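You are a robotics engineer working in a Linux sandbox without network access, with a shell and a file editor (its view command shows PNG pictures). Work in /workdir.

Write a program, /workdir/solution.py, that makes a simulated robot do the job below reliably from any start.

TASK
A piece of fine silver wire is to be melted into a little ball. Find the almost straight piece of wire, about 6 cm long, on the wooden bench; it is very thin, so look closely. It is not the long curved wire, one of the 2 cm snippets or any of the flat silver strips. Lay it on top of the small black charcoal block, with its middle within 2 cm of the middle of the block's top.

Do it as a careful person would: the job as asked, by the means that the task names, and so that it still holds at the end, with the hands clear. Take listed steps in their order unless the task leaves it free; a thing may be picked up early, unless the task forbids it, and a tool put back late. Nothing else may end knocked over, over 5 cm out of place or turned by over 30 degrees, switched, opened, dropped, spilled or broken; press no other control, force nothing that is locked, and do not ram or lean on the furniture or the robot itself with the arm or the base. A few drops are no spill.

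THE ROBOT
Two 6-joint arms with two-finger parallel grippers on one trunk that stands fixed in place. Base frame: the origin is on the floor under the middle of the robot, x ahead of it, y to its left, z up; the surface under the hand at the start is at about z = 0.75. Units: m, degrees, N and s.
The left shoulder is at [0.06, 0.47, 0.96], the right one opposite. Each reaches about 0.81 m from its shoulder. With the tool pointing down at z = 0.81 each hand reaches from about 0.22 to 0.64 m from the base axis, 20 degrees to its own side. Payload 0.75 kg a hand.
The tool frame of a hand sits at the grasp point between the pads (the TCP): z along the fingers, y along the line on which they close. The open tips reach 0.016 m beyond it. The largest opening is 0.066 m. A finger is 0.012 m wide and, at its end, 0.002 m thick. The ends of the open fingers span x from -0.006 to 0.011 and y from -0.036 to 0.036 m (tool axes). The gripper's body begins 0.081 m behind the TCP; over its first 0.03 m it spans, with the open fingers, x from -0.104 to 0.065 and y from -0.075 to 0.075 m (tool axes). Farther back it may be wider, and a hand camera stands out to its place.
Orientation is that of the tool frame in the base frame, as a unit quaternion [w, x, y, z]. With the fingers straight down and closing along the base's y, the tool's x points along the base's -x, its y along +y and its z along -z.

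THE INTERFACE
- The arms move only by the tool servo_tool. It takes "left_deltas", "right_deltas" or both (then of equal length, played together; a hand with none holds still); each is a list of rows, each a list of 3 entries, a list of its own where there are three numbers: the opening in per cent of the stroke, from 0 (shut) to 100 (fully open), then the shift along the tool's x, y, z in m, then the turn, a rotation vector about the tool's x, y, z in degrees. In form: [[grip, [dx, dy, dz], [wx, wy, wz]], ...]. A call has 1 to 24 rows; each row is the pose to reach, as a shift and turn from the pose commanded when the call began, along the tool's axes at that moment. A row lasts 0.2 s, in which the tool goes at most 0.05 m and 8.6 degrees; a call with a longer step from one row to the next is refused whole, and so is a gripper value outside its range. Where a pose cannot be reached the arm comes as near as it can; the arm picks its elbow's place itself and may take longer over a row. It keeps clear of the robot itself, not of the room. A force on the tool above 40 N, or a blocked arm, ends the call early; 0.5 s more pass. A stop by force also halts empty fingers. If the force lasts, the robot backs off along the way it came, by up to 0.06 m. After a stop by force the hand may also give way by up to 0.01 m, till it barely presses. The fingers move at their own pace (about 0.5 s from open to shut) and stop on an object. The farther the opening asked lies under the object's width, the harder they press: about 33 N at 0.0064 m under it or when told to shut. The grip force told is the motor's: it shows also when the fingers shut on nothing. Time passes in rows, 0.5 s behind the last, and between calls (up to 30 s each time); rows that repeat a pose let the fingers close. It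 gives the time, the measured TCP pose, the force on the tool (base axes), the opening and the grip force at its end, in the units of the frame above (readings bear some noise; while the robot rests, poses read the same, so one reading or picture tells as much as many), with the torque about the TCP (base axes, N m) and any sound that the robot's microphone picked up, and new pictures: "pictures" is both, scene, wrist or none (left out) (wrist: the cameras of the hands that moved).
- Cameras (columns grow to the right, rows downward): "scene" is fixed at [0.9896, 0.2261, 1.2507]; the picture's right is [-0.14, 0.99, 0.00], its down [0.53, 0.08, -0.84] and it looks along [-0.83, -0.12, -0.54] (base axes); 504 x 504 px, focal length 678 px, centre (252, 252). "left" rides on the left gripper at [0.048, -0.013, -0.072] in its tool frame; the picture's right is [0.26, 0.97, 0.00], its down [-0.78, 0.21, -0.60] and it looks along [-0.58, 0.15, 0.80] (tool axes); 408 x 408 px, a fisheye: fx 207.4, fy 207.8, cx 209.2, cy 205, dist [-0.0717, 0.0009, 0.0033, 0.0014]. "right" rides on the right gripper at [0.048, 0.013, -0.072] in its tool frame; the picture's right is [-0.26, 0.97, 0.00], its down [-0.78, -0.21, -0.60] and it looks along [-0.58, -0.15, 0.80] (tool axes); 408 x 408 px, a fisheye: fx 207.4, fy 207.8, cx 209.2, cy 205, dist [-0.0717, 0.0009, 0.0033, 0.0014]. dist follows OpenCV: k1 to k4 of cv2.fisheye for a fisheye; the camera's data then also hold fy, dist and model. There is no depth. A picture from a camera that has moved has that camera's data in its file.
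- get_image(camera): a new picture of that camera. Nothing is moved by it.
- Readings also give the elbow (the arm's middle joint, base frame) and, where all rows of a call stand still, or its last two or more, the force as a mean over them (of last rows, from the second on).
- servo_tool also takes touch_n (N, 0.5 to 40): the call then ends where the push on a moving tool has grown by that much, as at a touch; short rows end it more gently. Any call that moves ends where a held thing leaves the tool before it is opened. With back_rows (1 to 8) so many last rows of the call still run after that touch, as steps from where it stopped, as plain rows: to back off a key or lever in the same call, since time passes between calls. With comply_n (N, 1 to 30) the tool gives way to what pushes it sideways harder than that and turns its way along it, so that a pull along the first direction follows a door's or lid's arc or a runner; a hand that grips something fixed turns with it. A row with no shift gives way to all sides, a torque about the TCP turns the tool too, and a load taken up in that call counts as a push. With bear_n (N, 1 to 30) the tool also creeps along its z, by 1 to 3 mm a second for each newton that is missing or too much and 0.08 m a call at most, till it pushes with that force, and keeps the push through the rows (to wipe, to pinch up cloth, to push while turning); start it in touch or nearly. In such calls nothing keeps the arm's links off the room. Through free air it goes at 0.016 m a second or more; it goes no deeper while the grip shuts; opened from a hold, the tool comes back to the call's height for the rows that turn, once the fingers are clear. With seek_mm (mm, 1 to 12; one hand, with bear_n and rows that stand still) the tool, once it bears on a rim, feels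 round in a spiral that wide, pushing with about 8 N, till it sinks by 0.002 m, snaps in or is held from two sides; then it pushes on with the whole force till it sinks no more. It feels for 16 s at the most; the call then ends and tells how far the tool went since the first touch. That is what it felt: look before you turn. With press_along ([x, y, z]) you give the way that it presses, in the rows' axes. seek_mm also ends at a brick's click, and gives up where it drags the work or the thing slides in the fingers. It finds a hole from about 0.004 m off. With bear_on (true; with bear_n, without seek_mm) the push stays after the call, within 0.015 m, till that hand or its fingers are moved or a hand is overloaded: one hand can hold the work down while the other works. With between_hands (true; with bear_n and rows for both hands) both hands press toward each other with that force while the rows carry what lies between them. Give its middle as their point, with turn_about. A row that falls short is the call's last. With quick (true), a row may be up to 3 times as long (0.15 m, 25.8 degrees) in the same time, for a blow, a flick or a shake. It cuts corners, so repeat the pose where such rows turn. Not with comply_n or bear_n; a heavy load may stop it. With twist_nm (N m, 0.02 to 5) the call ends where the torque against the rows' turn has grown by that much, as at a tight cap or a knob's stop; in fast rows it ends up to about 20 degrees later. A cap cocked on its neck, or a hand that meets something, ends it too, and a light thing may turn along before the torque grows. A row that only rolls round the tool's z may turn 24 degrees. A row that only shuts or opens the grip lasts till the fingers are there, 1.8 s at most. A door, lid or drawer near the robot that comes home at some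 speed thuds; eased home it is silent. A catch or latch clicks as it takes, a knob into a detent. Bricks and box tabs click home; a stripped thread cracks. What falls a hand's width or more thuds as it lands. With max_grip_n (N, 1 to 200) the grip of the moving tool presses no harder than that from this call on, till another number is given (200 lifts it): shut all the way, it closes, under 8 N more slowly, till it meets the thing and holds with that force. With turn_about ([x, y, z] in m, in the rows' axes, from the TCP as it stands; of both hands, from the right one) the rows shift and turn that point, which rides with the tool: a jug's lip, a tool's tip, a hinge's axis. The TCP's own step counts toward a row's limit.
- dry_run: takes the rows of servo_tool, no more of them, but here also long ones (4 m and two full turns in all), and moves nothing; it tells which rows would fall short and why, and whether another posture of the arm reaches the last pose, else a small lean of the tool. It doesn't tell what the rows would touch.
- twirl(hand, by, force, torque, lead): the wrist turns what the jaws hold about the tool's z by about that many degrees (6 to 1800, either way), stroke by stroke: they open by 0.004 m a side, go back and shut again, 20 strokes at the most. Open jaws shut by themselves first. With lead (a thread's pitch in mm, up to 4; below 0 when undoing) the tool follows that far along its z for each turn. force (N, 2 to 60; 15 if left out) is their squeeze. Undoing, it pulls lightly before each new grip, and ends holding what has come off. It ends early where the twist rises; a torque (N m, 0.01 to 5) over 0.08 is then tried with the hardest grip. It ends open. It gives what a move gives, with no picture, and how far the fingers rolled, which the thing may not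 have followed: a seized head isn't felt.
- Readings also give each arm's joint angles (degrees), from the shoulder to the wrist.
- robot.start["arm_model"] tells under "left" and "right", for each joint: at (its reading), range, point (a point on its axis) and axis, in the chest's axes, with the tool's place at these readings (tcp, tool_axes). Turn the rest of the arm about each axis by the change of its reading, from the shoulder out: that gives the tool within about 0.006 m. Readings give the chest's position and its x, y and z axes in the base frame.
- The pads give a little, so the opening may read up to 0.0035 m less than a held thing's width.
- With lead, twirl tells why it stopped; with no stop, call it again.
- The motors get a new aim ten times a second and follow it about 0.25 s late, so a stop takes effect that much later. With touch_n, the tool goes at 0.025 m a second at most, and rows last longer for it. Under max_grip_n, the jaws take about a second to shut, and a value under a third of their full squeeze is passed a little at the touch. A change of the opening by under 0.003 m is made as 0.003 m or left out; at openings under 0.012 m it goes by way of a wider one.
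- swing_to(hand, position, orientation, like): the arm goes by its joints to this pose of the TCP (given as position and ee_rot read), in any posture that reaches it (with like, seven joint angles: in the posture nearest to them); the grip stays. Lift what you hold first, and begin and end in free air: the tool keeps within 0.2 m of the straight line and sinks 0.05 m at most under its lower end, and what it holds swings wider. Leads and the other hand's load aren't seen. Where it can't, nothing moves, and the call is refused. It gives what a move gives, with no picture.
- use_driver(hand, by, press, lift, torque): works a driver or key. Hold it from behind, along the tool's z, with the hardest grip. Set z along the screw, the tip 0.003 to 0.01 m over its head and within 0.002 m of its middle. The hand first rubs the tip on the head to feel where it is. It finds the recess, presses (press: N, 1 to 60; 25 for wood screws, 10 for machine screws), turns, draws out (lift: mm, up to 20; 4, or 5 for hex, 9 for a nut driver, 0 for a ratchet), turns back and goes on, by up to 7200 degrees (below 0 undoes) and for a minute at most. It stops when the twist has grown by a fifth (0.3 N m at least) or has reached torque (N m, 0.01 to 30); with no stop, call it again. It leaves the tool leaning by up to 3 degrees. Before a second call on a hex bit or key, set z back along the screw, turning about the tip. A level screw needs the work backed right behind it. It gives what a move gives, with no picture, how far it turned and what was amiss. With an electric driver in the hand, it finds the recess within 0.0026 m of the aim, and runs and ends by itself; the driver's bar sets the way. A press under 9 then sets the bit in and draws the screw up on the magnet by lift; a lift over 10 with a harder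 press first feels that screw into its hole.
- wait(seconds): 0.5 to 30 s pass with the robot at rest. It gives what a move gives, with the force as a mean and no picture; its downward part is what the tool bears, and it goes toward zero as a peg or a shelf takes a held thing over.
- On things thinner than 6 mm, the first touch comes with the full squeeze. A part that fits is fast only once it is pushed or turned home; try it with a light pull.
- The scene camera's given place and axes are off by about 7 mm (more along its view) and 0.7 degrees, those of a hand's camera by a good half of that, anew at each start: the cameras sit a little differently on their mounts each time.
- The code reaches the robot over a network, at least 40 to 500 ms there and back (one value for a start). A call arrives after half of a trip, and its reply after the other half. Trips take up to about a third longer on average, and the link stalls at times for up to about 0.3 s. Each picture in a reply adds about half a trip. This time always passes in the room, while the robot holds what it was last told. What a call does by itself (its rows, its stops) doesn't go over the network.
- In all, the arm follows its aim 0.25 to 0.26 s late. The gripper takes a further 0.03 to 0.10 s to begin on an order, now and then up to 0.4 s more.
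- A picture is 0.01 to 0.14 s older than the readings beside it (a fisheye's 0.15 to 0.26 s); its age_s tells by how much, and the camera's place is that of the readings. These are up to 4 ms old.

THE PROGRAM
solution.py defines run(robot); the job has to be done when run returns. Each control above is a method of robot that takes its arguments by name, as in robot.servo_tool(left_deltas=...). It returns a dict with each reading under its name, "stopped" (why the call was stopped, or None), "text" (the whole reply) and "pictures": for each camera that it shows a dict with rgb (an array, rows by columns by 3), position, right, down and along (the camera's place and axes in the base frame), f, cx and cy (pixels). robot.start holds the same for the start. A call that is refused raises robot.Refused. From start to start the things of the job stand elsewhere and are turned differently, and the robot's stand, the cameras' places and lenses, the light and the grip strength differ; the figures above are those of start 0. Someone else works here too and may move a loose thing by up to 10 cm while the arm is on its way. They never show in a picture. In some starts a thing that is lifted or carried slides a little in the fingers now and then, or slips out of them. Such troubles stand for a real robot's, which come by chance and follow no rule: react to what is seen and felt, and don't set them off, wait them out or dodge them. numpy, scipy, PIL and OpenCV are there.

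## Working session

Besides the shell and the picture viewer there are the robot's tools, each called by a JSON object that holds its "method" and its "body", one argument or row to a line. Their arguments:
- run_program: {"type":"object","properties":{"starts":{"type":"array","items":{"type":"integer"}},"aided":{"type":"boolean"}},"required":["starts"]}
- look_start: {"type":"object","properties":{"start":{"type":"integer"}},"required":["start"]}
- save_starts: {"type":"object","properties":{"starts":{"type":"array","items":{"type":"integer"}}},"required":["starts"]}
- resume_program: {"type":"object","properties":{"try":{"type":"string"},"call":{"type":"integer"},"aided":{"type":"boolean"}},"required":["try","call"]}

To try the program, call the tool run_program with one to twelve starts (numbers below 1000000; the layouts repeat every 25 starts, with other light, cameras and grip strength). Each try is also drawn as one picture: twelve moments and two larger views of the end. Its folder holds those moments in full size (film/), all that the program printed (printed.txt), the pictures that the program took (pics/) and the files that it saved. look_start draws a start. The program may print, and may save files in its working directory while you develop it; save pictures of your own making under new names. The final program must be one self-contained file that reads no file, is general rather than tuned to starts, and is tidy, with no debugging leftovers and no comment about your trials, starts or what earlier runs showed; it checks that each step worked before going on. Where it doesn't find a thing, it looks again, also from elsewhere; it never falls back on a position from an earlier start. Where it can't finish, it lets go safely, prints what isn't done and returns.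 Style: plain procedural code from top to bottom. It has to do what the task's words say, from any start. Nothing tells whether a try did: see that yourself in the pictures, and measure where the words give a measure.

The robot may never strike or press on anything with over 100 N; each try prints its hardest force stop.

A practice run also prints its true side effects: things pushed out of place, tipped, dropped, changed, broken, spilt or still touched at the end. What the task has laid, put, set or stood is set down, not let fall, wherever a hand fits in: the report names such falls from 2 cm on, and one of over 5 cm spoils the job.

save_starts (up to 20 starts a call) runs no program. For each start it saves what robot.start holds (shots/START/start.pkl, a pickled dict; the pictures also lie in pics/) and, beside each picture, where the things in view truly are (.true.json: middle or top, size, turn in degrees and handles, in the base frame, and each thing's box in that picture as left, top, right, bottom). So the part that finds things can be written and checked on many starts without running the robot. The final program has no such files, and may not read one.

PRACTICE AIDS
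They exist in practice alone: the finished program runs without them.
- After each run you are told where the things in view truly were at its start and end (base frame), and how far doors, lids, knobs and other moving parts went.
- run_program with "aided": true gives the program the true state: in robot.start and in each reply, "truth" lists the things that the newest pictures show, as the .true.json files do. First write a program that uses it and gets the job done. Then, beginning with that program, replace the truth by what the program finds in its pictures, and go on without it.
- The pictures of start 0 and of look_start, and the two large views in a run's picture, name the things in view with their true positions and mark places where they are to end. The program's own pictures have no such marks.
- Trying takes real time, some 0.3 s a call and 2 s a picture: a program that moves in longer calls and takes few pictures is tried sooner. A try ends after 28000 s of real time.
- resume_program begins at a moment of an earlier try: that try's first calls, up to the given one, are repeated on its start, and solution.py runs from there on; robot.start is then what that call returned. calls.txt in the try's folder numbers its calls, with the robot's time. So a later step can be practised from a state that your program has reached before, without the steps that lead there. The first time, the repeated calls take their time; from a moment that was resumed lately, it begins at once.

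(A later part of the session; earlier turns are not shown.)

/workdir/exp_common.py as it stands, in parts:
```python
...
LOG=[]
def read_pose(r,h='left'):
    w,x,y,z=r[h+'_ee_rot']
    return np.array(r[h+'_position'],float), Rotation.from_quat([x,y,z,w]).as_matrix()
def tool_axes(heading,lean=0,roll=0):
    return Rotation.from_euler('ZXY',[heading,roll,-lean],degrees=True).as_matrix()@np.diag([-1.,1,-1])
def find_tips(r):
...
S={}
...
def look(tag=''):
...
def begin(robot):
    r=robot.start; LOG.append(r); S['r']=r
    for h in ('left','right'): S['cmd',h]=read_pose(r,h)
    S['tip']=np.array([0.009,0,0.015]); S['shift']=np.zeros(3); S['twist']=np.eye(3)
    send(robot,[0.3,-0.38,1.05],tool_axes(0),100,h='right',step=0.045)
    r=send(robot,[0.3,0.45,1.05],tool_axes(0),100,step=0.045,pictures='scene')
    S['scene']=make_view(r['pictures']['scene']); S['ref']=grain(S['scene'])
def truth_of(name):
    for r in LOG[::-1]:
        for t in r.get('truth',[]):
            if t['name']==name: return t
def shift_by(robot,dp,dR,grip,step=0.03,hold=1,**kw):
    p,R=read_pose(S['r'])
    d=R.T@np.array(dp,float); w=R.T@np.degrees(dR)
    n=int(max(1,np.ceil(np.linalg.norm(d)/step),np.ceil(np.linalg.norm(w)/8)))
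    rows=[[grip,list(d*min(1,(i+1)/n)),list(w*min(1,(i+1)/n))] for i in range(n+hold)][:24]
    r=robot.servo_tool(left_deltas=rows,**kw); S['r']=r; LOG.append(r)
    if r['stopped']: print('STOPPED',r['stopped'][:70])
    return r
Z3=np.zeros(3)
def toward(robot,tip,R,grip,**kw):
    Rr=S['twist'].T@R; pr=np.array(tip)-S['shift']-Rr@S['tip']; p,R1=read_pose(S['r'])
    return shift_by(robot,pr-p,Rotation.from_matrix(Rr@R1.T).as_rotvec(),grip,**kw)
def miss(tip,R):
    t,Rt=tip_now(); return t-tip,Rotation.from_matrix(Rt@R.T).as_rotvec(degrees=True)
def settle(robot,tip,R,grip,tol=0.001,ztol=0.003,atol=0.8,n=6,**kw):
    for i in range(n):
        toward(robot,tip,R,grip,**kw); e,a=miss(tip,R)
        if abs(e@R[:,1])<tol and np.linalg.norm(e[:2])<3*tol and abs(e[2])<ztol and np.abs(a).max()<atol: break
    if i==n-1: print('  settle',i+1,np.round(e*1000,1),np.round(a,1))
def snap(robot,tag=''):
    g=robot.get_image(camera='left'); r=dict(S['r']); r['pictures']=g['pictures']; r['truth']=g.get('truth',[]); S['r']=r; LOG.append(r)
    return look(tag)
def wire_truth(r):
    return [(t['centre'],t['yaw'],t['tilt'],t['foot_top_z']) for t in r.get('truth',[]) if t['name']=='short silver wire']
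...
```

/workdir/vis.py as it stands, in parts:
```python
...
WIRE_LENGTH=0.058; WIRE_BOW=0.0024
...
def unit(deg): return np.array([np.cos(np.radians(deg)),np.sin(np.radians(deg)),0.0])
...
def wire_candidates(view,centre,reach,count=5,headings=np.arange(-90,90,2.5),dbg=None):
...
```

View /workdir/tmp/a.png

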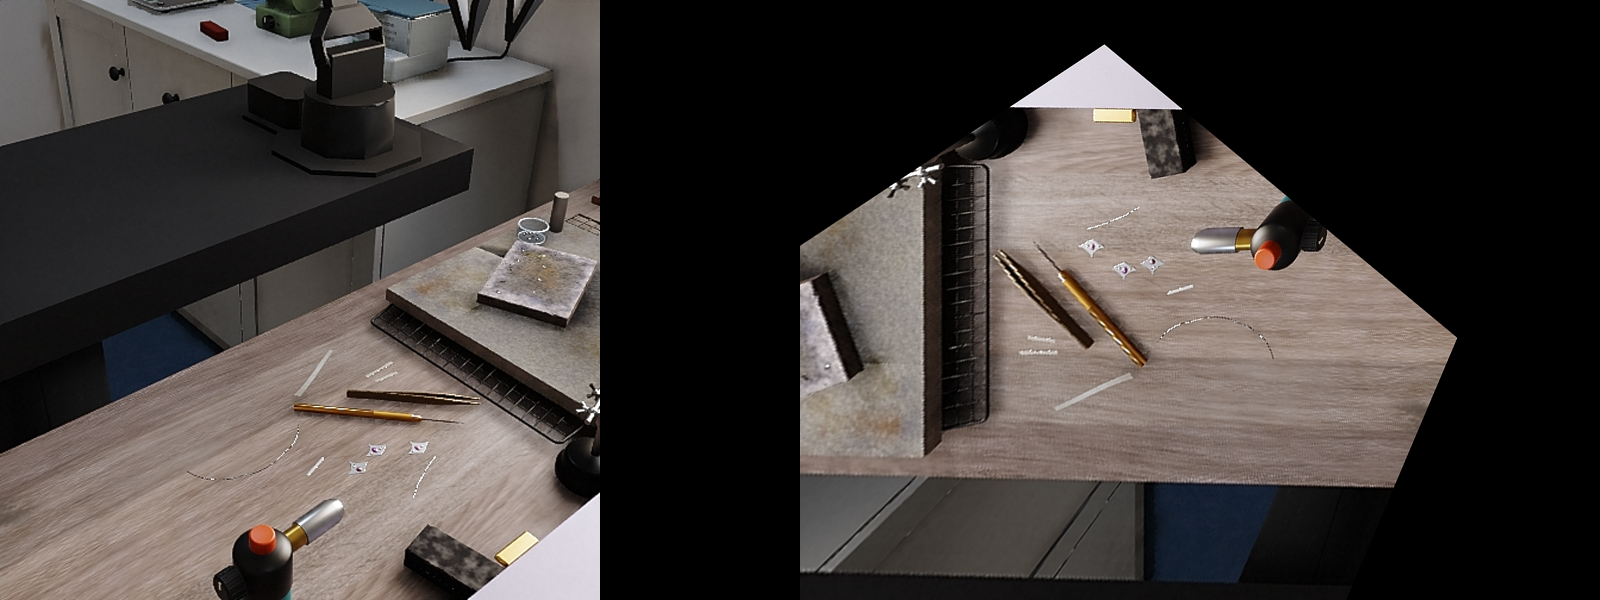

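```bash
cd /workdir; cat > exp15.py <<'EOF'
import json
def st(r):
    w=wire_truth(r)
    return [round(r['left_finger_gap']*1000,1),r['left_finger_force'],round(r['left_position'][2]*1000-750,1),round(r['left_contact_force'][2]),round(w[0][0][2]*1000-750) if w else None,w[0][2] if w else None]
def down(): return list(read_pose(S['r'])[1].T@[0,0,-1.])
def touch(robot,grip,press):
    for k in range(4):
        z=S['r']['left_position'][2]; r=shift_by(robot,Z3,Z3,grip,hold=5,bear_n=press,press_along=down())
        if z-r['left_position'][2]<0.00025 and r['left_contact_force'][2]>5: break
    return r
def note(**a): open('res.txt','a').write(json.dumps(a,default=float)+'\n')
def print(*a,**k): open('notes.txt','a').write(' '.join(str(x) for x in a)+'\n')
GRIP={12:18,8:12,6:9,4:6,2:3}
def trial(robot):
    begin(robot)
    rng=np.random.default_rng(int(S['scene']['rgb'].sum())+SEED)
    r=toward(robot,[0.42,0.05,0.93],tool_axes(-45,10),100,hold=3,pictures='wrist'); t=find_tips(r); S['tip']=corner=t[0]; look('survey')
    off=None
    for n in range(TRIES):
        t=truth_of('short silver wire'); c=np.array(t['centre'],float); flipped=t['tilt']>90
        hd=(t['yaw']+(-23.5 if flipped else 23.5)+150)%180-150
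        case=choose(rng,n,flipped)
        lean=case.get('lean',0); S['tip']=corner-([0.005,0,0] if abs(lean)<6 else [0,0,0] if lean>0 else [0.01,0,0])
        at=c+(0 if off is None else off)
        toward(robot,[at[0],at[1],0.80],tool_axes(hd,lean),60,max_grip_n=200)
        settle(robot,[at[0],at[1],0.78],tool_axes(hd,lean),60,tol=0.005,ztol=0.006,atol=4); v=snap(robot,'hover')
        w=wire_candidates(v,at,0.055,1,hd+np.arange(-8,9,1.))[0]
        if w['score']<0.3 or np.linalg.norm(w['at']-at)>0.035: note(end='no wire'); return
        at=w['at']; hd=w['heading']; off=at-c
        u=case.get('along',0)/1000
        g=at+unit(hd)*u+unit(hd+90)*(w['side']*WIRE_BOW*(2*u/WIRE_LENGTH)**2)
        R=tool_axes(hd+w['side']*np.degrees(8*WIRE_BOW/WIRE_LENGTH**2*u),lean,-w['side']*case.get('roll',0))
        pre=GRIP[case['pre']]; wide=pre if case['pre']>=6 else 18
        settle(robot,[g[0],g[1],0.765],R,wide,step=0.01); snap(robot,'low')
        settle(robot,[g[0],g[1],0.755],R,wide,step=0.005)
        r=touch(robot,wide,1); out=dict(case=case,tilt=t['tilt'],side=w['side'],touch=st(r))
        e,a=miss(np.array([g[0],g[1],0.75]),R); out['off']=[round(x,1) for x in (1000*e@unit(hd),1000*e@unit(hd+90)*w['side'],-w['side']*a@unit(hd),a@unit(hd+90))]
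        if wide!=pre: r=shift_by(robot,Z3,Z3,pre,hold=2); r=touch(robot,pre,1); out['cage']=st(r)
        P=case['press']
        if P>1: r=shift_by(robot,Z3,Z3,pre,hold=8,bear_n=P,press_along=down()); out['press']=st(r)
        r=shift_by(robot,Z3,Z3,0,hold=0,max_grip_n=case['force']); out['shut']=st(r)
        if case.get('post'): r=shift_by(robot,Z3,Z3,0,hold=6,bear_n=case['post'],press_along=down()); out['post']=st(r)
        if P>1 or case.get('post'): r=shift_by(robot,Z3,Z3,0,hold=6,bear_n=1,press_along=down()); out['ease']=st(r)
        r=shift_by(robot,[0,0,0.010],Z3,0,step=0.005,hold=0); out['lift']=st(r)
        r=shift_by(robot,[0,0,0.03],Z3,0,step=0.007,hold=0); out['up']=st(r)
        wt=wire_truth(r); held=bool(wt and wt[0][0][2]>0.757)
        if held:
            r=robot.wait(seconds=3); S['r']=dict(S['r'],**r); out['wait']=st(r)
            settle(robot,[g[0],g[1],0.757],R,0,step=0.005,tol=0.003,atol=3)
            touch(robot,0,1)
            r=shift_by(robot,Z3,Z3,9,hold=1,max_grip_n=200); out['open']=st(r)
            r=shift_by(robot,[0,0,0.04],Z3,9,step=0.01,hold=1)
        r=shift_by(robot,Z3,Z3,60,hold=0)
        if not wire_truth(r):
            r=robot.get_image(camera='left'); LOG.append(r)
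        lost=not wire_truth(r) or wire_truth(r)[0][0][2]<0.7
        note(held=held,lost=bool(lost),**out)
        if lost: return
        for x in LOG[:-3]: x.pop('pictures',None)
EOF
cat > cases.py <<'EOF'
SEED=3; TRIES=22
def choose(rng,n,flipped):
    pre,press=[(2,26),(4,26),(2,16),(4,16),(6,12),(6,1),(6,6),(8,1)][rng.integers(8)]
    return dict(pre=pre,press=press,force=6,roll=int(rng.choice([-6,0,6])),lean=int(rng.choice([0,0,4])))
EOF
cat vis.py exp_common.py cases.py exp15.py > solution.py
cat > agg.py <<'EOF'
import sys,glob,json,collections
def rows(*runs):
    out=[]
    for run in runs:
        for d in sorted(glob.glob(f'runs/{run}_*/res.txt')):
            for l in open(d):
                r=json.loads(l); r['start']=d.split('start')[1].split('/')[0]; r['run']=run
                if 'case' in r: out.append(r)
    return out
def table(R,key):
    T=collections.defaultdict(lambda:[0,0,0])
    for r in R: t=T[key(r)]; t[0]+=1; t[1]+=r['held']; t[2]+=r['lost']
    print('  '.join('%s n%d H%d L%d;'%(k,*T[k]) for k in sorted(T,key=str)))
def line(r):
    f=lambda s:'%s/%s z%s F%s w%s t%s'%tuple(s)
    return ' '.join([r['start'],''.join('%s%s '%(k[:3],v) for k,v in r['case'].items()),'t%d'%r['tilt']]+['|%s %s'%(k[:2],f(r[k])) for k in r if isinstance(r[k],list) and len(r[k])==6 and k not in('wait','open','touch','cage')]+['HELD'*r['held']+'LOST'*r['lost']])
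if __name__=='__main__':
    R=rows(*sys.argv[1:])
    for k in R[0]['case']: print(k,end=': '); table(R,lambda r:r['case'].get(k))
    print('start',end=': '); table(R,lambda r:r['start'])
EOF
```

```text
(no output)
```

{"method": "run_program", "body": {
  "starts": [2,27,7,32,3,28,8,38],
  "aided": true
}}

```text
start 2: the program ran to its end; ended at 155 s after 98 calls; force stops 1, the hardest at 40 N; side effects: wire short on the floor; wire short was dropped, not set down; picture: runs/021_start2/film.png
truly, at the start (base frame, m): short silver wire middle [0.354, 0.12, 0.75], turned -90.0 degrees; charcoal block middle [0.488, 0.017, 0.76], turned -32.0 degrees; third hand jaw middle [0.58, 0.339, 0.826], turned to -0.0 degrees (shut 0.0, open 10.0); third hand arm middle [0.59, 0.301, 0.818], turned to 0.0 degrees (shut -25.0, open 50.0); third hand swivel middle [0.61, 0.271, 0.818], turned to 0.0 degrees (shut -80.0, open 80.0); brass tweezers arm middle [0.439, 0.227, 0.755], turned to -0.0 degrees (shut 0.0, open 4.0); brass tweezers middle [0.44, 0.221, 0.755], turned 46.0 degrees; soldering block middle [0.409, 0.456, 0.786], turned -69.0 degrees; short silver offcut middle [0.394, 0.228, 0.75], turned -90.0 degrees; long silver offcut middle [0.38, 0.231, 0.75], turned -90.0 degrees; soldering board middle [0.451, 0.465, 0.771], turned -90.0 degrees; third hand stand middle [0.611, 0.272, 0.781], turned -90.0 degrees; silver star plate middle [0.487, 0.176, 0.75], turned -90.0 degrees; torch igniter button middle [0.585, -0.075, 0.897], slid to -0.0 (shut 0.0, open 0.005); soldering pick middle [0.434, 0.177, 0.754], turned 43.0 degrees; wire rack middle [0.443, 0.476, 0.757], turned -90.0 degrees
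truly, at the end (base frame, m): short silver wire middle [0.355, 0.096, 0.0], turned 178.0 degrees; charcoal block middle [0.488, 0.017, 0.76], turned -32.0 degrees; fourth silver bezel strip bend middle [0.358, 0.142, 0.752], turned to 0.1 degrees (shut 0.0, open 80.0); third silver bezel strip bend middle [0.352, 0.155, 0.751], turned to 0.0 degrees (shut 0.0, open 80.0); second silver bezel strip bend middle [0.344, 0.17, 0.75], turned to 0.0 degrees (shut 0.0, open 80.0); first silver bezel strip bend middle [0.336, 0.186, 0.75], turned to 0.0 degrees (shut 0.0, open 80.0); soldering pick middle [0.434, 0.177, 0.754], turned 43.0 degrees; silver bezel strip middle [0.327, 0.204, 0.751], turned -89.0 degrees; thin silver offcut middle [0.447, 0.086, 0.75], turned -90.0 degrees; long silver offcut middle [0.38, 0.231, 0.75], turned -90.0 degrees; short silver offcut middle [0.394, 0.228, 0.75], turned -90.0 degrees; brass tweezers middle [0.44, 0.221, 0.755], turned 46.0 degrees; silver star plate middle [0.464, 0.143, 0.75], turned -90.0 degrees; silver star plate middle [0.47, 0.115, 0.75], turned -90.0 degrees; brass tweezers arm middle [0.439, 0.227, 0.755], turned to -0.0 degrees (shut 0.0, open 4.0); silver star plate middle [0.487, 0.176, 0.75], turned -90.0 degrees
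truly, parts that move: third hand jaw turns from 0 (shut) to 10 (open) degrees: -0 at the start, -0 to -0 on the way, -0 at the end; third hand arm turns from -25 (shut) to 50 (open) degrees: 0 at the start, 0 to 0 on the way, 0 at the end; third hand swivel turns from -80 (shut) to 80 (open) degrees: 0 at the start, 0 to 0 on the way, 0 at the end; brass tweezers arm turns from 0 (shut) to 4 (open) degrees: -0 at the start, -0 to -0 on the way, -0 at the end; torch igniter button slides from 0 (shut) to 5 (open) mm: -0 at the start, -0 to -0 on the way, -0 at the end; torch gas knob turns from 0 (shut) to 120 (open) degrees: 0 at the start, 0 to 0 on the way, 0 at the end; fourth silver bezel strip bend turns from 0 (shut) to 80 (open) degrees: 0 at the start, 0 to 0.1 on the way, 0.1 at the end; third silver bezel strip bend turns from 0 (shut) to 80 (open) degrees: 0 at the start, 0 to 0 on the way, 0 at the end

start 27: the program ran to its end; ended at 189 s after 127 calls; force stops 2, the hardest at 40 N; side effects: wire short on the floor; picture: runs/021_start27/film.png
truly, at the start (base frame, m): short silver wire middle [0.354, 0.12, 0.75], turned -90.0 degrees; charcoal block middle [0.488, 0.017, 0.76], turned -32.0 degrees; brass tweezers arm middle [0.439, 0.227, 0.755], turned to -0.0 degrees (shut 0.0, open 4.0); brass tweezers middle [0.44, 0.221, 0.755], turned 46.0 degrees; short silver offcut middle [0.394, 0.228, 0.75], turned -90.0 degrees; soldering pick middle [0.434, 0.177, 0.754], turned 43.0 degrees; third hand arm middle [0.59, 0.301, 0.818], turned to 0.0 degrees (shut -25.0, open 50.0); long silver offcut middle [0.38, 0.231, 0.75], turned -90.0 degrees; silver star plate middle [0.486, 0.176, 0.75], turned -90.0 degrees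; third hand jaw middle [0.58, 0.339, 0.826], turned to -0.0 degrees (shut 0.0, open 10.0); third hand swivel middle [0.61, 0.271, 0.818], turned to 0.0 degrees (shut -80.0, open 80.0); silver star plate middle [0.464, 0.144, 0.75], turned -90.0 degrees; first silver bezel strip bend middle [0.336, 0.186, 0.75], turned to 0.0 degrees (shut 0.0, open 80.0); second silver bezel strip bend middle [0.345, 0.17, 0.75], turned to 0.0 degrees (shut 0.0, open 80.0); third silver bezel strip bend middle [0.352, 0.154, 0.751], turned to 0.0 degrees (shut 0.0, open 80.0); silver bezel strip middle [0.328, 0.204, 0.751], turned -90.0 degrees
truly, at the end (base frame, m): short silver wire middle [-20.624, -1.675, 0.0], turned -93.0 degrees; charcoal block middle [0.488, 0.017, 0.76], turned -32.0 degrees; fourth silver bezel strip bend middle [0.368, 0.147, 0.752], turned to 0.0 degrees (shut 0.0, open 80.0); third silver bezel strip bend middle [0.358, 0.158, 0.751], turned to 0.0 degrees (shut 0.0, open 80.0); second silver bezel strip bend middle [0.347, 0.171, 0.75], turned to 0.0 degrees (shut 0.0, open 80.0); first silver bezel strip bend middle [0.334, 0.184, 0.75], turned to 0.0 degrees (shut 0.0, open 80.0); soldering pick middle [0.435, 0.176, 0.754], turned 44.0 degrees; silver bezel strip middle [0.321, 0.199, 0.751], turned -74.0 degrees; long silver offcut middle [0.38, 0.231, 0.75], turned -90.0 degrees; short silver offcut middle [0.394, 0.228, 0.75], turned -90.0 degrees; brass tweezers middle [0.44, 0.221, 0.755], turned 46.0 degrees; purple stone middle [0.466, 0.143, 0.752], turned -90.0 degrees; silver star plate middle [0.464, 0.144, 0.75], turned -90.0 degrees; silver star plate middle [0.47, 0.115, 0.75], turned -90.0 degrees; brass tweezers arm middle [0.439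, 0.227, 0.755], turned to -0.0 degrees (shut 0.0, open 4.0); pink stone middle [0.489, 0.175, 0.752], turned -90.0 degrees
truly, parts that move: brass tweezers arm turns from 0 (shut) to 4 (open) degrees: -0 at the start, -0 to -0 on the way, -0 at the end; third hand arm turns from -25 (shut) to 50 (open) degrees: 0 at the start, 0 to 0 on the way, 0 at the end; third hand jaw turns from 0 (shut) to 10 (open) degrees: -0 at the start, -0 to -0 on the way, -0 at the end; third hand swivel turns from -80 (shut) to 80 (open) degrees: 0 at the start, 0 to 0 on the way, 0 at the end; first silver bezel strip bend turns from 0 (shut) to 80 (open) degrees: 0 at the start, 0 to 0 on the way, 0 at the end; second silver bezel strip bend turns from 0 (shut) to 80 (open) degrees: 0 at the start, 0 to 0 on the way, 0 at the end; third silver bezel strip bend turns from 0 (shut) to 80 (open) degrees: 0 at the start, 0 to 0 on the way, 0 at the end; torch igniter button slides from 0 (shut) to 5 (open) mm: -0 at the start, -0 to -0 on the way, -0 at the end

start 7: the program ran to its end; ended at 34 s after 21 calls; force stops 0; side effects: wire short on the floor; wire short was dropped, not set down; picture: runs/021_start7/film.png
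truly, at the start (base frame, m): short silver wire middle [0.337, 0.201, 0.75], turned -90.0 degrees; charcoal block middle [0.495, 0.158, 0.76], turned 25.0 degrees; soldering block middle [0.409, 0.556, 0.786], turned -69.0 degrees; third hand jaw middle [0.58, 0.439, 0.826], turned to -0.0 degrees (shut 0.0, open 10.0); long silver offcut middle [0.38, 0.331, 0.75], turned -90.0 degrees; short silver offcut middle [0.394, 0.328, 0.75], turned -90.0 degrees; brass tweezers arm middle [0.439, 0.327, 0.755], turned to -0.0 degrees (shut 0.0, open 4.0); brass tweezers middle [0.44, 0.321, 0.755], turned 46.0 degrees; soldering board middle [0.451, 0.565, 0.771], turned -90.0 degrees; third hand arm middle [0.59, 0.401, 0.818], turned to 0.0 degrees (shut -25.0, open 50.0); silver bezel strip middle [0.328, 0.304, 0.751], turned -90.0 degrees; wire rack middle [0.443, 0.576, 0.757], turned -90.0 degrees; first silver bezel strip bend middle [0.336, 0.286, 0.75], turned to 0.0 degrees (shut 0.0, open 80.0); soldering pick middle [0.434, 0.277, 0.754], turned 43.0 degrees; third hand swivel middle [0.61, 0.371, 0.818], turned to 0.0 degrees (shut -80.0, open 80.0); second silver bezel strip bend middle [0.345, 0.27, 0.75], turned to 0.0 degrees (shut 0.0, open 80.0)
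truly, at the end (base frame, m): short silver wire middle [-0.709, -0.781, 0.0], turned -161.0 degrees; charcoal block middle [0.495, 0.158, 0.76], turned 25.0 degrees; fourth silver bezel strip bend middle [0.358, 0.241, 0.752], turned to 0.0 degrees (shut 0.0, open 80.0); third silver bezel strip bend middle [0.352, 0.254, 0.751], turned to 0.0 degrees (shut 0.0, open 80.0); second silver bezel strip bend middle [0.345, 0.27, 0.75], turned to 0.0 degrees (shut 0.0, open 80.0); first silver bezel strip bend middle [0.336, 0.286, 0.75], turned to 0.0 degrees (shut 0.0, open 80.0); silver bezel strip middle [0.328, 0.304, 0.751], turned -90.0 degrees; soldering pick middle [0.434, 0.277, 0.754], turned 43.0 degrees; thin silver offcut middle [0.447, 0.186, 0.75], turned -90.0 degrees; long silver offcut middle [0.38, 0.331, 0.75], turned -90.0 degrees; short silver offcut middle [0.394, 0.328, 0.75], turned -90.0 degrees; silver star plate middle [0.464, 0.243, 0.75], turned -90.0 degrees; silver star plate middle [0.47, 0.215, 0.75], turned -90.0 degrees; brass tweezers middle [0.44, 0.321, 0.755], turned 46.0 degrees; brass tweezers arm middle [0.439, 0.327, 0.755], turned to -0.0 degrees (shut 0.0, open 4.0); silver star plate middle [0.487, 0.276, 0.75], turned -90.0 degrees
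truly, parts that move: third hand jaw turns from 0 (shut) to 10 (open) degrees: -0 at the start, -0 to -0 on the way, -0 at the end; brass tweezers arm turns from 0 (shut) to 4 (open) degrees: -0 at the start, -0 to -0 on the way, -0 at the end; third hand arm turns from -25 (shut) to 50 (open) degrees: 0 at the start, 0 to 0 on the way, 0 at the end; first silver bezel strip bend turns from 0 (shut) to 80 (open) degrees: 0 at the start, 0 to 0 on the way, 0 at the end; third hand swivel turns from -80 (shut) to 80 (open) degrees: 0 at the start, 0 to 0 on the way, 0 at the end; second silver bezel strip bend turns from 0 (shut) to 80 (open) degrees: 0 at the start, 0 to 0 on the way, 0 at the end; torch igniter button slides from 0 (shut) to 5 (open) mm: -0 at the start, -0 to -0 on the way, -0 at the end; torch gas knob turns from 0 (shut) to 120 (open) degrees: 0 at the start, 0 to 0 on the way, 0 at the end

start 32: the program ran to its end; ended at 41 s after 23 calls; force stops 1, the hardest at 44 N; side effects: wire short on the floor; wire short was dropped, not set down; picture: runs/021_start32/film.png
truly, at the start (base frame, m): charcoal block middle [0.495, 0.158, 0.76], turned 25.0 degrees; soldering block middle [0.409, 0.556, 0.786], turned -69.0 degrees; long silver offcut middle [0.38, 0.331, 0.75], turned -90.0 degrees; third hand jaw middle [0.58, 0.439, 0.826], turned to -0.0 degrees (shut 0.0, open 10.0); brass tweezers arm middle [0.439, 0.327, 0.755], turned to -0.0 degrees (shut 0.0, open 4.0); soldering board middle [0.451, 0.565, 0.771], turned -90.0 degrees; brass tweezers middle [0.44, 0.321, 0.755], turned 46.0 degrees; silver bezel strip middle [0.328, 0.304, 0.751], turned -90.0 degrees; third hand arm middle [0.59, 0.401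, 0.818], turned to 0.0 degrees (shut -25.0, open 50.0); first silver bezel strip bend middle [0.336, 0.286, 0.75], turned to 0.0 degrees (shut 0.0, open 80.0); wire rack middle [0.443, 0.576, 0.757], turned -90.0 degrees; second silver bezel strip bend middle [0.345, 0.27, 0.75], turned to 0.0 degrees (shut 0.0, open 80.0); soldering pick middle [0.434, 0.277, 0.754], turned 43.0 degrees; clear pot middle [0.332, 0.643, 0.789], turned -90.0 degrees; third silver bezel strip bend middle [0.352, 0.254, 0.751], turned to 0.0 degrees (shut 0.0, open 80.0); third hand swivel middle [0.61, 0.371, 0.818], turned to 0.0 degrees (shut -80.0, open 80.0)
truly, at the end (base frame, m): short silver wire middle [0.376, 0.263, 0.0], turned -85.0 degrees; charcoal block middle [0.495, 0.158, 0.76], turned 25.0 degrees; fourth silver bezel strip bend middle [0.358, 0.241, 0.752], turned to 0.0 degrees (shut 0.0, open 80.0); third silver bezel strip bend middle [0.352, 0.254, 0.751], turned to 0.0 degrees (shut 0.0, open 80.0); second silver bezel strip bend middle [0.345, 0.27, 0.75], turned to 0.0 degrees (shut 0.0, open 80.0); first silver bezel strip bend middle [0.336, 0.286, 0.75], turned to 0.0 degrees (shut 0.0, open 80.0); silver bezel strip middle [0.328, 0.304, 0.751], turned -90.0 degrees; soldering pick middle [0.434, 0.277, 0.754], turned 43.0 degrees; long silver offcut middle [0.38, 0.331, 0.75], turned -90.0 degrees; short silver offcut middle [0.394, 0.328, 0.75], turned -90.0 degrees; silver star plate middle [0.464, 0.243, 0.75], turned -90.0 degrees; silver star plate middle [0.47, 0.215, 0.75], turned -90.0 degrees; brass tweezers middle [0.44, 0.321, 0.755], turned 46.0 degrees; brass tweezers arm middle [0.439, 0.327, 0.755], turned to -0.0 degrees (shut 0.0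, open 4.0); silver star plate middle [0.487, 0.276, 0.75], turned -90.0 degrees; butane blowtorch middle [0.585, 0.041, 0.821], turned -90.0 degrees
truly, parts that move: third hand jaw turns from 0 (shut) to 10 (open) degrees: -0 at the start, -0 to -0 on the way, -0 at the end; brass tweezers arm turns from 0 (shut) to 4 (open) degrees: -0 at the start, -0 to -0 on the way, -0 at the end; third hand arm turns from -25 (shut) to 50 (open) degrees: 0 at the start, 0 to 0 on the way, 0 at the end; first silver bezel strip bend turns from 0 (shut) to 80 (open) degrees: 0 at the start, 0 to 0 on the way, 0 at the end; second silver bezel strip bend turns from 0 (shut) to 80 (open) degrees: 0 at the start, 0 to 0 on the way, 0 at the end; third silver bezel strip bend turns from 0 (shut) to 80 (open) degrees: 0 at the start, 0 to 0 on the way, 0 at the end; third hand swivel turns from -80 (shut) to 80 (open) degrees: 0 at the start, 0 to 0 on the way, 0 at the end; torch igniter button slides from 0 (shut) to 5 (open) mm: -0 at the start, -0 to -0 on the way, -0 at the end

start 3: the program ran to its end; ended at 27 s after 15 calls; force stops 0; side effects: none; picture: runs/021_start3/film.png
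truly, at the start (base frame, m): short silver wire middle [0.345, -0.005, 0.75], turned -90.0 degrees; charcoal block middle [0.613, 0.098, 0.76], turned 179.0 degrees; silver bezel strip middle [0.328, 0.204, 0.751], turned -90.0 degrees; long silver offcut middle [0.38, 0.231, 0.75], turned -90.0 degrees; first silver bezel strip bend middle [0.336, 0.186, 0.75], turned to 0.0 degrees (shut 0.0, open 80.0); short silver offcut middle [0.394, 0.228, 0.75], turned -90.0 degrees; second silver bezel strip bend middle [0.345, 0.17, 0.75], turned to 0.0 degrees (shut 0.0, open 80.0); brass tweezers middle [0.44, 0.221, 0.755], turned 46.0 degrees; third silver bezel strip bend middle [0.352, 0.154, 0.751], turned to 0.0 degrees (shut 0.0, open 80.0); brass tweezers arm middle [0.439, 0.227, 0.755], turned to -0.0 degrees (shut 0.0, open 4.0); fourth silver bezel strip bend middle [0.358, 0.141, 0.752], turned to 0.0 degrees (shut 0.0, open 80.0); soldering pick middle [0.434, 0.177, 0.754], turned 43.0 degrees; silver star plate middle [0.464, 0.143, 0.75], turned -90.0 degrees; silver star plate middle [0.487, 0.176, 0.75], turned -90.0 degrees; torch igniter button middle [0.585, -0.075, 0.897], slid to -0.0 (shut 0.0, open 0.005); torch gas knob middle [0.585, -0.1, 0.875], turned to 0.0 degrees (shut 0.0, open 120.0)
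truly, at the end (base frame, m): short silver wire middle [0.478, -0.032, 0.554], turned -126.0 degrees; charcoal block middle [0.613, 0.098, 0.76], turned 179.0 degrees; third long silver wire bend middle [0.394, 0.0, 0.75], turned to -0.0 degrees (shut 0.0, open 80.0); second long silver wire bend middle [0.415, 0.029, 0.75], turned to -0.0 degrees (shut 0.0, open 80.0); first long silver wire bend middle [0.417, 0.064, 0.75], turned to -0.0 degrees (shut 0.0, open 80.0); long silver wire middle [0.403, 0.096, 0.75], turned -90.0 degrees; thin silver offcut middle [0.447, 0.086, 0.75], turned -90.0 degrees; silver star plate middle [0.47, 0.115, 0.75], turned -90.0 degrees; soldering pick middle [0.434, 0.177, 0.754], turned 43.0 degrees; silver star plate middle [0.464, 0.143, 0.75], turned -90.0 degrees; brass tweezers middle [0.44, 0.221, 0.755], turned 46.0 degrees; silver star plate middle [0.487, 0.176, 0.75], turned -90.0 degrees; long silver offcut middle [0.38, 0.231, 0.75], turned -90.0 degrees; narrow silver ring middle [0.515, -0.18, 0.756], turned -90.0 degrees; brass tweezers arm middle [0.439, 0.227, 0.755], turned to -0.0 degrees (shut 0.0, open 4.0); butane blowtorch middle [0.585, -0.059, 0.821], turned -90.0 degrees
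truly, parts that move: first silver bezel strip bend turns from 0 (shut) to 80 (open) degrees: 0 at the start, 0 to 0 on the way, 0 at the end; second silver bezel strip bend turns from 0 (shut) to 80 (open) degrees: 0 at the start, 0 to 0 on the way, 0 at the end; third silver bezel strip bend turns from 0 (shut) to 80 (open) degrees: 0 at the start, 0 to 0 on the way, 0 at the end; brass tweezers arm turns from 0 (shut) to 4 (open) degrees: -0 at the start, -0 to -0 on the way, -0 at the end; fourth silver bezel strip bend turns from 0 (shut) to 80 (open) degrees: 0 at the start, 0 to 0 on the way, 0 at the end; torch igniter button slides from 0 (shut) to 5 (open) mm: -0 at the start, -0 to -0 on the way, -0 at the end; torch gas knob turns from 0 (shut) to 120 (open) degrees: 0 at the start, 0 to 0 on the way, 0 at the end; third hand jaw turns from 0 (shut) to 10 (open) degrees: -0 at the start, -0 to -0 on the way, -0 at the end

start 28: the program ran to its end; ended at 103 s after 79 calls; force stops 2, the hardest at 40 N; side effects: wire short on the floor; wire short was dropped, not set down; picture: runs/021_start28/film.png
truly, at the start (base frame, m): short silver wire middle [0.345, -0.005, 0.75], turned -90.0 degrees; charcoal block middle [0.613, 0.098, 0.76], turned 179.0 degrees; torch gas knob middle [0.585, -0.1, 0.875], turned to 0.0 degrees (shut 0.0, open 120.0); torch igniter button middle [0.585, -0.075, 0.897], slid to -0.0 (shut 0.0, open 0.005); narrow silver ring middle [0.515, -0.18, 0.756], turned -90.0 degrees; blackened silver ring middle [0.51, -0.212, 0.757], turned -90.0 degrees; steel bench block middle [0.35, -0.3, 0.76], turned -86.0 degrees; butane blowtorch middle [0.585, -0.059, 0.821], turned -90.0 degrees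; soldering pick middle [0.434, 0.177, 0.754], turned 43.0 degrees; wide silver ring middle [0.56, -0.18, 0.76], turned -90.0 degrees; second silver bezel strip bend middle [0.345, 0.17, 0.75], turned to 0.0 degrees (shut 0.0, open 80.0); third silver bezel strip bend middle [0.352, 0.154, 0.751], turned to 0.0 degrees (shut 0.0, open 80.0); first silver bezel strip bend middle [0.336, 0.186, 0.75], turned to 0.0 degrees (shut 0.0, open 80.0); fourth silver bezel strip bend middle [0.358, 0.141, 0.752], turned to 0.0 degrees (shut 0.0, open 80.0); brass tweezers middle [0.44, 0.221, 0.755], turned 46.0 degrees; silver bezel strip middle [0.328, 0.204, 0.751], turned -90.0 degrees
truly, at the end (base frame, m): short silver wire middle [0.338, -0.002, 0.0], turned -178.0 degrees; charcoal block middle [0.613, 0.098, 0.76], turned 179.0 degrees; third long silver wire bend middle [0.394, 0.0, 0.75], turned to -0.0 degrees (shut 0.0, open 80.0); second long silver wire bend middle [0.415, 0.029, 0.75], turned to -0.0 degrees (shut 0.0, open 80.0); first long silver wire bend middle [0.417, 0.064, 0.75], turned to -0.0 degrees (shut 0.0, open 80.0); long silver wire middle [0.403, 0.096, 0.75], turned -90.0 degrees; thin silver offcut middle [0.447, 0.086, 0.75], turned -90.0 degrees; fourth silver bezel strip bend middle [0.358, 0.141, 0.752], turned to 0.0 degrees (shut 0.0, open 80.0); third silver bezel strip bend middle [0.352, 0.154, 0.751], turned to 0.0 degrees (shut 0.0, open 80.0); second silver bezel strip bend middle [0.345, 0.17, 0.75], turned to 0.0 degrees (shut 0.0, open 80.0); silver star plate middle [0.47, 0.115, 0.75], turned -90.0 degrees; soldering pick middle [0.434, 0.177, 0.754], turned 43.0 degrees; first silver bezel strip bend middle [0.336, 0.186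, 0.75], turned to 0.0 degrees (shut 0.0, open 80.0); silver star plate middle [0.464, 0.143, 0.75], turned -90.0 degrees; silver bezel strip middle [0.328, 0.204, 0.751], turned -90.0 degrees; brass tweezers middle [0.44, 0.221, 0.755], turned 46.0 degrees
truly, parts that move: torch gas knob turns from 0 (shut) to 120 (open) degrees: 0 at the start, 0 to 0 on the way, 0 at the end; torch igniter button slides from 0 (shut) to 5 (open) mm: -0 at the start, -0 to -0 on the way, -0 at the end; second silver bezel strip bend turns from 0 (shut) to 80 (open) degrees: 0 at the start, 0 to 0 on the way, 0 at the end; third silver bezel strip bend turns from 0 (shut) to 80 (open) degrees: 0 at the start, 0 to 0 on the way, 0 at the end; first silver bezel strip bend turns from 0 (shut) to 80 (open) degrees: 0 at the start, 0 to 0 on the way, 0 at the end; fourth silver bezel strip bend turns from 0 (shut) to 80 (open) degrees: 0 at the start, 0 to 0 on the way, 0 at the end; brass tweezers arm turns from 0 (shut) to 4 (open) degrees: -0 at the start, -0 to -0 on the way, -0 at the end; third hand jaw turns from 0 (shut) to 10 (open) degrees: -0 at the start, -0 to -0 on the way, -0 at the end

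start 8: the program ran to its end; ended at 57 s after 38 calls; force stops 1, the hardest at 40 N; side effects: wire short on the floor; wire short was dropped, not set down; picture: runs/021_start8/film.png
truly, at the start (base frame, m): short silver wire middle [0.518, 0.155, 0.75], turned -90.0 degrees; charcoal block middle [0.606, 0.094, 0.76], turned -169.0 degrees; torch igniter button middle [0.585, -0.075, 0.897], slid to -0.0 (shut 0.0, open 0.005); torch gas knob middle [0.585, -0.1, 0.875], turned to 0.0 degrees (shut 0.0, open 120.0); butane blowtorch middle [0.585, -0.059, 0.821], turned -90.0 degrees; thin silver offcut middle [0.447, 0.086, 0.75], turned -90.0 degrees; long silver offcut middle [0.38, 0.231, 0.75], turned -90.0 degrees; short silver offcut middle [0.394, 0.228, 0.75], turned -90.0 degrees; silver bezel strip middle [0.328, 0.204, 0.751], turned -90.0 degrees; brass tweezers arm middle [0.439, 0.227, 0.755], turned to -0.0 degrees (shut 0.0, open 4.0); brass tweezers middle [0.44, 0.221, 0.755], turned 46.0 degrees; first silver bezel strip bend middle [0.336, 0.186, 0.75], turned to 0.0 degrees (shut 0.0, open 80.0); narrow silver ring middle [0.515, -0.18, 0.756], turned -90.0 degrees; second silver bezel strip bend middle [0.345, 0.17, 0.75], turned to 0.0 degrees (shut 0.0, open 80.0); fourth silver bezel strip bend middle [0.358, 0.141, 0.752], turned to 0.0 degrees (shut 0.0, open 80.0); soldering pick middle [0.434, 0.177, 0.754], turned 43.0 degrees
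truly, at the end (base frame, m): short silver wire middle [0.56, 0.178, 0.0], turned -72.0 degrees; charcoal block middle [0.606, 0.094, 0.76], turned -169.0 degrees; pink stone middle [0.489, 0.175, 0.752], turned -90.0 degrees; silver star plate middle [0.486, 0.176, 0.75], turned -90.0 degrees; purple stone middle [0.466, 0.143, 0.752], turned -90.0 degrees; silver star plate middle [0.464, 0.144, 0.75], turned -90.0 degrees; red stone middle [0.475, 0.114, 0.752], turned -60.0 degrees; silver star plate middle [0.47, 0.115, 0.75], turned -90.0 degrees; soldering pick middle [0.434, 0.177, 0.754], turned 43.0 degrees; thin silver offcut middle [0.447, 0.086, 0.75], turned -90.0 degrees; brass tweezers middle [0.44, 0.221, 0.755], turned 46.0 degrees; brass tweezers arm middle [0.439, 0.227, 0.755], turned to -0.0 degrees (shut 0.0, open 4.0); long silver wire middle [0.403, 0.096, 0.75], turned -90.0 degrees; first long silver wire bend middle [0.417, 0.064, 0.75], turned to -0.0 degrees (shut 0.0, open 80.0); third hand stand middle [0.61, 0.272, 0.781], turned -90.0 degrees; third hand swivel middle [0.61, 0.271, 0.818], turned to 0.0 degrees (shut -80.0, open 80.0)
truly, parts that move: torch igniter button slides from 0 (shut) to 5 (open) mm: -0 at the start, -0 to -0 on the way, -0 at the end; torch gas knob turns from 0 (shut) to 120 (open) degrees: 0 at the start, 0 to 0 on the way, 0 at the end; brass tweezers arm turns from 0 (shut) to 4 (open) degrees: -0 at the start, -0 to -0 on the way, -0 at the end; first silver bezel strip bend turns from 0 (shut) to 80 (open) degrees: 0 at the start, 0 to 0 on the way, 0 at the end; second silver bezel strip bend turns from 0 (shut) to 80 (open) degrees: 0 at the start, 0 to 0 on the way, 0 at the end; fourth silver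 bezel strip bend turns from 0 (shut) to 80 (open) degrees: 0 at the start, 0 to 0 on the way, 0 at the end; third silver bezel strip bend turns from 0 (shut) to 80 (open) degrees: 0 at the start, 0 to 0 on the way, 0 at the end; third hand jaw turns from 0 (shut) to 10 (open) degrees: -0 at the start, -0 to -0 on the way, -0 at the end

start 38: the program ran to its end; ended at 59 s after 41 calls; force stops 0; side effects: wire short on the floor; picture: runs/021_start38/film.png
truly, at the start (base frame, m): short silver wire middle [0.422, 0.091, 0.75], turned -90.0 degrees; charcoal block middle [0.629, 0.174, 0.76], turned -11.0 degrees; brass tweezers middle [0.49, 0.271, 0.755], turned 46.0 degrees; short silver offcut middle [0.444, 0.278, 0.75], turned -90.0 degrees; long silver offcut middle [0.43, 0.281, 0.75], turned -90.0 degrees; brass tweezers arm middle [0.489, 0.277, 0.755], turned to -0.0 degrees (shut 0.0, open 4.0); silver bezel strip middle [0.378, 0.254, 0.751], turned -90.0 degrees; soldering pick middle [0.484, 0.227, 0.754], turned 43.0 degrees; first silver bezel strip bend middle [0.386, 0.236, 0.75], turned to 0.0 degrees (shut 0.0, open 80.0); second silver bezel strip bend middle [0.395, 0.22, 0.75], turned to 0.0 degrees (shut 0.0, open 80.0); third silver bezel strip bend middle [0.402, 0.204, 0.751], turned to 0.0 degrees (shut 0.0, open 80.0); fourth silver bezel strip bend middle [0.408, 0.191, 0.752], turned to 0.0 degrees (shut 0.0, open 80.0); third hand jaw middle [0.63, 0.389, 0.826], turned to -0.0 degrees (shut 0.0, open 10.0); third hand arm middle [0.64, 0.351, 0.818], turned to 0.0 degrees (shut -25.0, open 50.0); silver star plate middle [0.536, 0.226, 0.75], turned -90.0 degrees; silver star plate middle [0.514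, 0.194, 0.75], turned -90.0 degrees
truly, at the end (base frame, m): short silver wire middle [2.628, 0.961, 0.0], turned -104.0 degrees; charcoal block middle [0.629, 0.174, 0.76], turned -11.0 degrees; first long silver wire bend middle [0.467, 0.114, 0.75], turned to -0.0 degrees (shut 0.0, open 80.0); long silver wire middle [0.453, 0.146, 0.75], turned -90.0 degrees; thin silver offcut middle [0.497, 0.136, 0.75], turned -90.0 degrees; fourth silver bezel strip bend middle [0.408, 0.191, 0.752], turned to 0.0 degrees (shut 0.0, open 80.0); third silver bezel strip bend middle [0.402, 0.204, 0.751], turned to 0.0 degrees (shut 0.0, open 80.0); silver star plate middle [0.52, 0.165, 0.75], turned -90.0 degrees; second silver bezel strip bend middle [0.395, 0.22, 0.75], turned to 0.0 degrees (shut 0.0, open 80.0); red stone middle [0.525, 0.164, 0.752], turned -60.0 degrees; soldering pick middle [0.484, 0.227, 0.754], turned 43.0 degrees; purple stone middle [0.516, 0.193, 0.752], turned -90.0 degrees; silver star plate middle [0.514, 0.194, 0.75], turned -90.0 degrees; first silver bezel strip bend middle [0.386, 0.236, 0.75], turned to 0.0 degrees (shut 0.0, open 80.0); silver bezel strip middle [0.378, 0.254, 0.751], turned -90.0 degrees; brass tweezers middle [0.49, 0.271, 0.755], turned 46.0 degrees
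truly, parts that move: brass tweezers arm turns from 0 (shut) to 4 (open) degrees: -0 at the start, -0 to -0 on the way, -0 at the end; first silver bezel strip bend turns from 0 (shut) to 80 (open) degrees: 0 at the start, 0 to 0 on the way, 0 at the end; second silver bezel strip bend turns from 0 (shut) to 80 (open) degrees: 0 at the start, 0 to 0 on the way, 0 at the end; third silver bezel strip bend turns from 0 (shut) to 80 (open) degrees: 0 at the start, 0 to 0 on the way, 0 at the end; fourth silver bezel strip bend turns from 0 (shut) to 80 (open) degrees: 0 at the start, 0 to 0 on the way, 0 at the end; third hand jaw turns from 0 (shut) to 10 (open) degrees: -0 at the start, -0 to -0 on the way, -0 at the end; third hand arm turns from -25 (shut) to 50 (open) degrees: 0 at the start, 0 to 0 on the way, 0 at the end; torch igniter button slides from 0 (shut) to 5 (open) mm: -0 at the start, -0 to -0 on the way, -0 at the end
```

```bash
cd /workdir; python3 agg.py 021; python3 -c "
from agg import *
for r in rows('021'): print(line(r))"
```

```text
pre: 2 n5 H0 L0;  4 n8 H0 L4;  6 n5 H0 L3;  8 n5 H0 L1;
press: 1 n7 H0 L1;  12 n2 H0 L2;  16 n6 H0 L2;  26 n7 H0 L2;  6 n1 H0 L1;
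force: 6 n23 H0 L8;
roll: -6 n11 H0 L6;  0 n5 H0 L0;  6 n7 H0 L2;
lean: 0 n16 H0 L5;  4 n7 H0 L3;
start: 2 n5 H0 L1;  27 n7 H0 L1;  28 n4 H0 L1;  3 n1 H0 L1;  32 n1 H0 L1;  38 n2 H0 L1;  7 n1 H0 L1;  8 n2 H0 L1;
2 pre2 pre26 for6 rol6 lea0  t0 |pr 1.6/0.2 z21.2 F2 w0 t0 |sh 0.0/25.6 z21.8 F1 w0 t0 |ea 0.0/26.1 z21.9 F4 w0 t0 |li 0.0/26.1 z22.0 F-3 w0 t0 |up 0.0/25.6 z43.4 F-9 w0 t0 
2 pre8 pre1 for6 rol-6 lea0  t0 |sh 0.3/1.3 z17.4 F9 w0 t1 |li 0.3/0.7 z17.5 F-2 w0 t1 |up 0.0/0.0 z37.1 F-9 w0 t0 
2 pre4 pre16 for6 rol0 lea0  t0 |pr 3.2/0.1 z18.8 F20 w0 t0 |sh 0.0/23.7 z19.2 F16 w1 t5 |ea 0.0/23.1 z19.3 F7 w1 t5 |li 0.0/23.4 z19.9 F-3 w0 t0 |up 0.0/23.5 z39.5 F-10 w0 t0 
2 pre8 pre1 for6 rol0 lea0  t0 |sh 0.0/0.6 z19.6 F9 w0 t3 |li 0.0/0.0 z19.7 F-2 w1 t4 |up 0.0/0.1 z38.3 F-9 w0 t0 
2 pre4 pre16 for6 rol-6 lea0  t0 |pr 4.2/0.8 z17.1 F21 w0 t0 |sh 0.0/17.9 z16.8 F17 w-745 t80 |ea 0.0/17.9 z16.9 F6 w-750 t180 |li 0.0/17.7 z17.1 F0 w-750 t180 |up 0.0/18.2 z35.8 F-10 w-750 t180 LOST
27 pre8 pre1 for6 rol0 lea4  t0 |sh 0.5/0.3 z18.6 F6 w2 t64 |li 0.2/0.0 z18.8 F-2 w0 t0 |up 0.2/0.1 z37.7 F-9 w0 t0 
27 pre4 pre26 for6 rol6 lea4  t0 |pr 3.7/0.1 z21.1 F4 w1 t7 |sh 0.0/15.8 z21.1 F0 w0 t180 |ea 0.0/15.7 z21.0 F4 w0 t180 |li 0.0/15.9 z21.4 F-4 w0 t180 |up 0.0/15.5 z43.7 F-9 w0 t180 
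27 pre6 pre1 for6 rol6 lea0  t180 |sh 0.0/7.1 z17.1 F8 w0 t179 |li 0.0/4.6 z17.3 F-3 w0 t180 |up 0.0/4.9 z35.9 F-9 w0 t180 
27 pre2 pre26 for6 rol-6 lea0  t180 |pr 0.0/0.0 z20.9 F2 w0 t180 |sh 0.0/0.2 z21.0 F2 w0 t180 |ea 0.0/0.0 z21.0 F8 w0 t180 |li 0.2/0.0 z21.0 F-4 w0 t180 |up 0.2/0.1 z42.9 F-9 w0 t180 
27 pre2 pre16 for6 rol-6 lea0  t180 |pr 2.8/1.7 z21.1 F22 w1 t175 |sh 0.0/20.0 z21.5 F18 w2 t67 |ea 0.0/19.9 z21.6 F6 w2 t68 |li 0.0/20.2 z21.9 F-1 w2 t66 |up 0.0/20.1 z39.3 F-9 w2 t62 
27 pre4 pre16 for6 rol0 lea0  t0 |pr 5.5/2.4 z18.4 F18 w0 t0 |sh 0.0/8.6 z19.1 F17 w0 t2 |ea 0.0/8.0 z19.3 F5 w0 t0 |li 0.0/7.3 z19.5 F-2 w0 t0 |up 0.0/8.2 z37.4 F-9 w0 t0 
27 pre6 pre6 for6 rol6 lea4  t0 |pr 5.3/0.2 z21.6 F10 w0 t0 |sh 0.0/8.1 z21.2 F10 w23273 t154 |ea 0.0/7.9 z21.2 F9 w16295 t159 |li 0.0/8.1 z21.7 F-3 w6828 t107 |up 0.0/7.7 z40.6 F-10 w-749 t134 LOST
28 pre4 pre26 for6 rol-6 lea4  t0 |pr 3.6/0.1 z17.0 F2 w0 t0 |sh 0.0/17.7 z17.3 F1 w2 t116 |ea 0.0/17.8 z17.5 F5 w2 t115 |li 0.0/17.1 z17.7 F-2 w2 t116 |up 0.0/17.6 z33.0 F-8 w0 t180 
28 pre2 pre26 for6 rol-6 lea0  t180 |pr 1.7/0.5 z16.1 F2 w0 t179 |sh 0.0/20.9 z16.6 F0 w0 t180 |ea 0.0/21.1 z16.6 F4 w0 t180 |li 0.0/20.8 z16.8 F-1 w0 t180 |up 0.0/21.4 z31.9 F-8 w0 t180 
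28 pre8 pre1 for6 rol0 lea0  t180 |sh 0.0/20.9 z16.8 F7 w1 t176 |li 0.0/21.6 z16.7 F-1 w0 t180 |up 0.0/21.3 z27.3 F-8 w0 t180 
28 pre6 pre12 for6 rol-6 lea4  t180 |pr 5.3/0.1 z16.6 F16 w0 t180 |sh 0.0/8.6 z16.3 F15 w-719 t129 |ea 0.0/8.8 z16.4 F6 w-750 t180 |li 0.0/8.6 z16.4 F-2 w-750 t180 |up 0.0/9.6 z31.3 F-9 w-750 t180 LOST
3 pre8 pre1 for6 rol6 lea0  t0 |sh 0.0/0.6 z16.2 F6 w-196 t48 |li 0.0/0.0 z16.3 F-1 w-196 t48 |up 0.0/0.0 z28.9 F-8 w-196 t48 LOST
32 pre4 pre26 for6 rol-6 lea0  t0 |pr 4.3/0.9 z15.6 F5 w0 t0 |sh 0.0/14.2 z16.1 F3 w-661 t94 |ea 0.0/14.7 z15.8 F4 w-750 t180 |li 0.0/14.0 z15.6 F-8 w-750 t180 |up 0.0/13.9 z41.9 F-10 w-750 t180 LOST
38 pre2 pre16 for6 rol6 lea0  t0 |pr 0.6/0.1 z15.6 F20 w0 t0 |sh 0.6/0.1 z15.6 F20 w0 t0 |ea 0.0/23.1 z16.0 F4 w0 t0 |li 0.0/23.1 z16.1 F0 w0 t0 |up 0.0/22.2 z32.9 F-7 w0 t0 
38 pre6 pre12 for6 rol-6 lea0  t0 |pr 6.1/0.4 z16.6 F16 w0 t0 |sh 0.0/4.1 z16.0 F15 w-750 t0 |ea 0.0/4.4 z16.1 F5 w-750 t0 |li 0.0/4.6 z16.4 F0 w-750 t0 |up 0.0/4.3 z32.5 F-8 w-750 t0 LOST
7 pre4 pre16 for6 rol-6 lea0  t0 |pr 3.9/0.3 z15.4 F22 w0 t0 |sh 0.0/19.0 z15.3 F20 w-213 t113 |ea 0.0/19.2 z15.5 F3 w-750 t0 |li 0.0/19.2 z15.4 F-7 w-750 t0 |up 0.0/19.1 z41.4 F-10 w-750 t0 LOST
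8 pre6 pre1 for6 rol6 lea4  t0 |sh 0.0/9.1 z15.0 F7 w0 t0 |li 0.0/9.0 z14.9 F0 w0 t0 |up 0.0/8.3 z27.2 F-8 w0 t0 
8 pre4 pre26 for6 rol-6 lea4  t0 |pr 4.4/0.0 z15.7 F0 w0 t0 |sh 0.0/16.9 z15.8 F0 w-740 t75 |ea 0.0/17.0 z16.0 F4 w-750 t180 |li 0.0/16.8 z15.7 F-2 w-750 t180 |up 0.0/17.1 z32.8 F-8 w-750 t180 LOST
```

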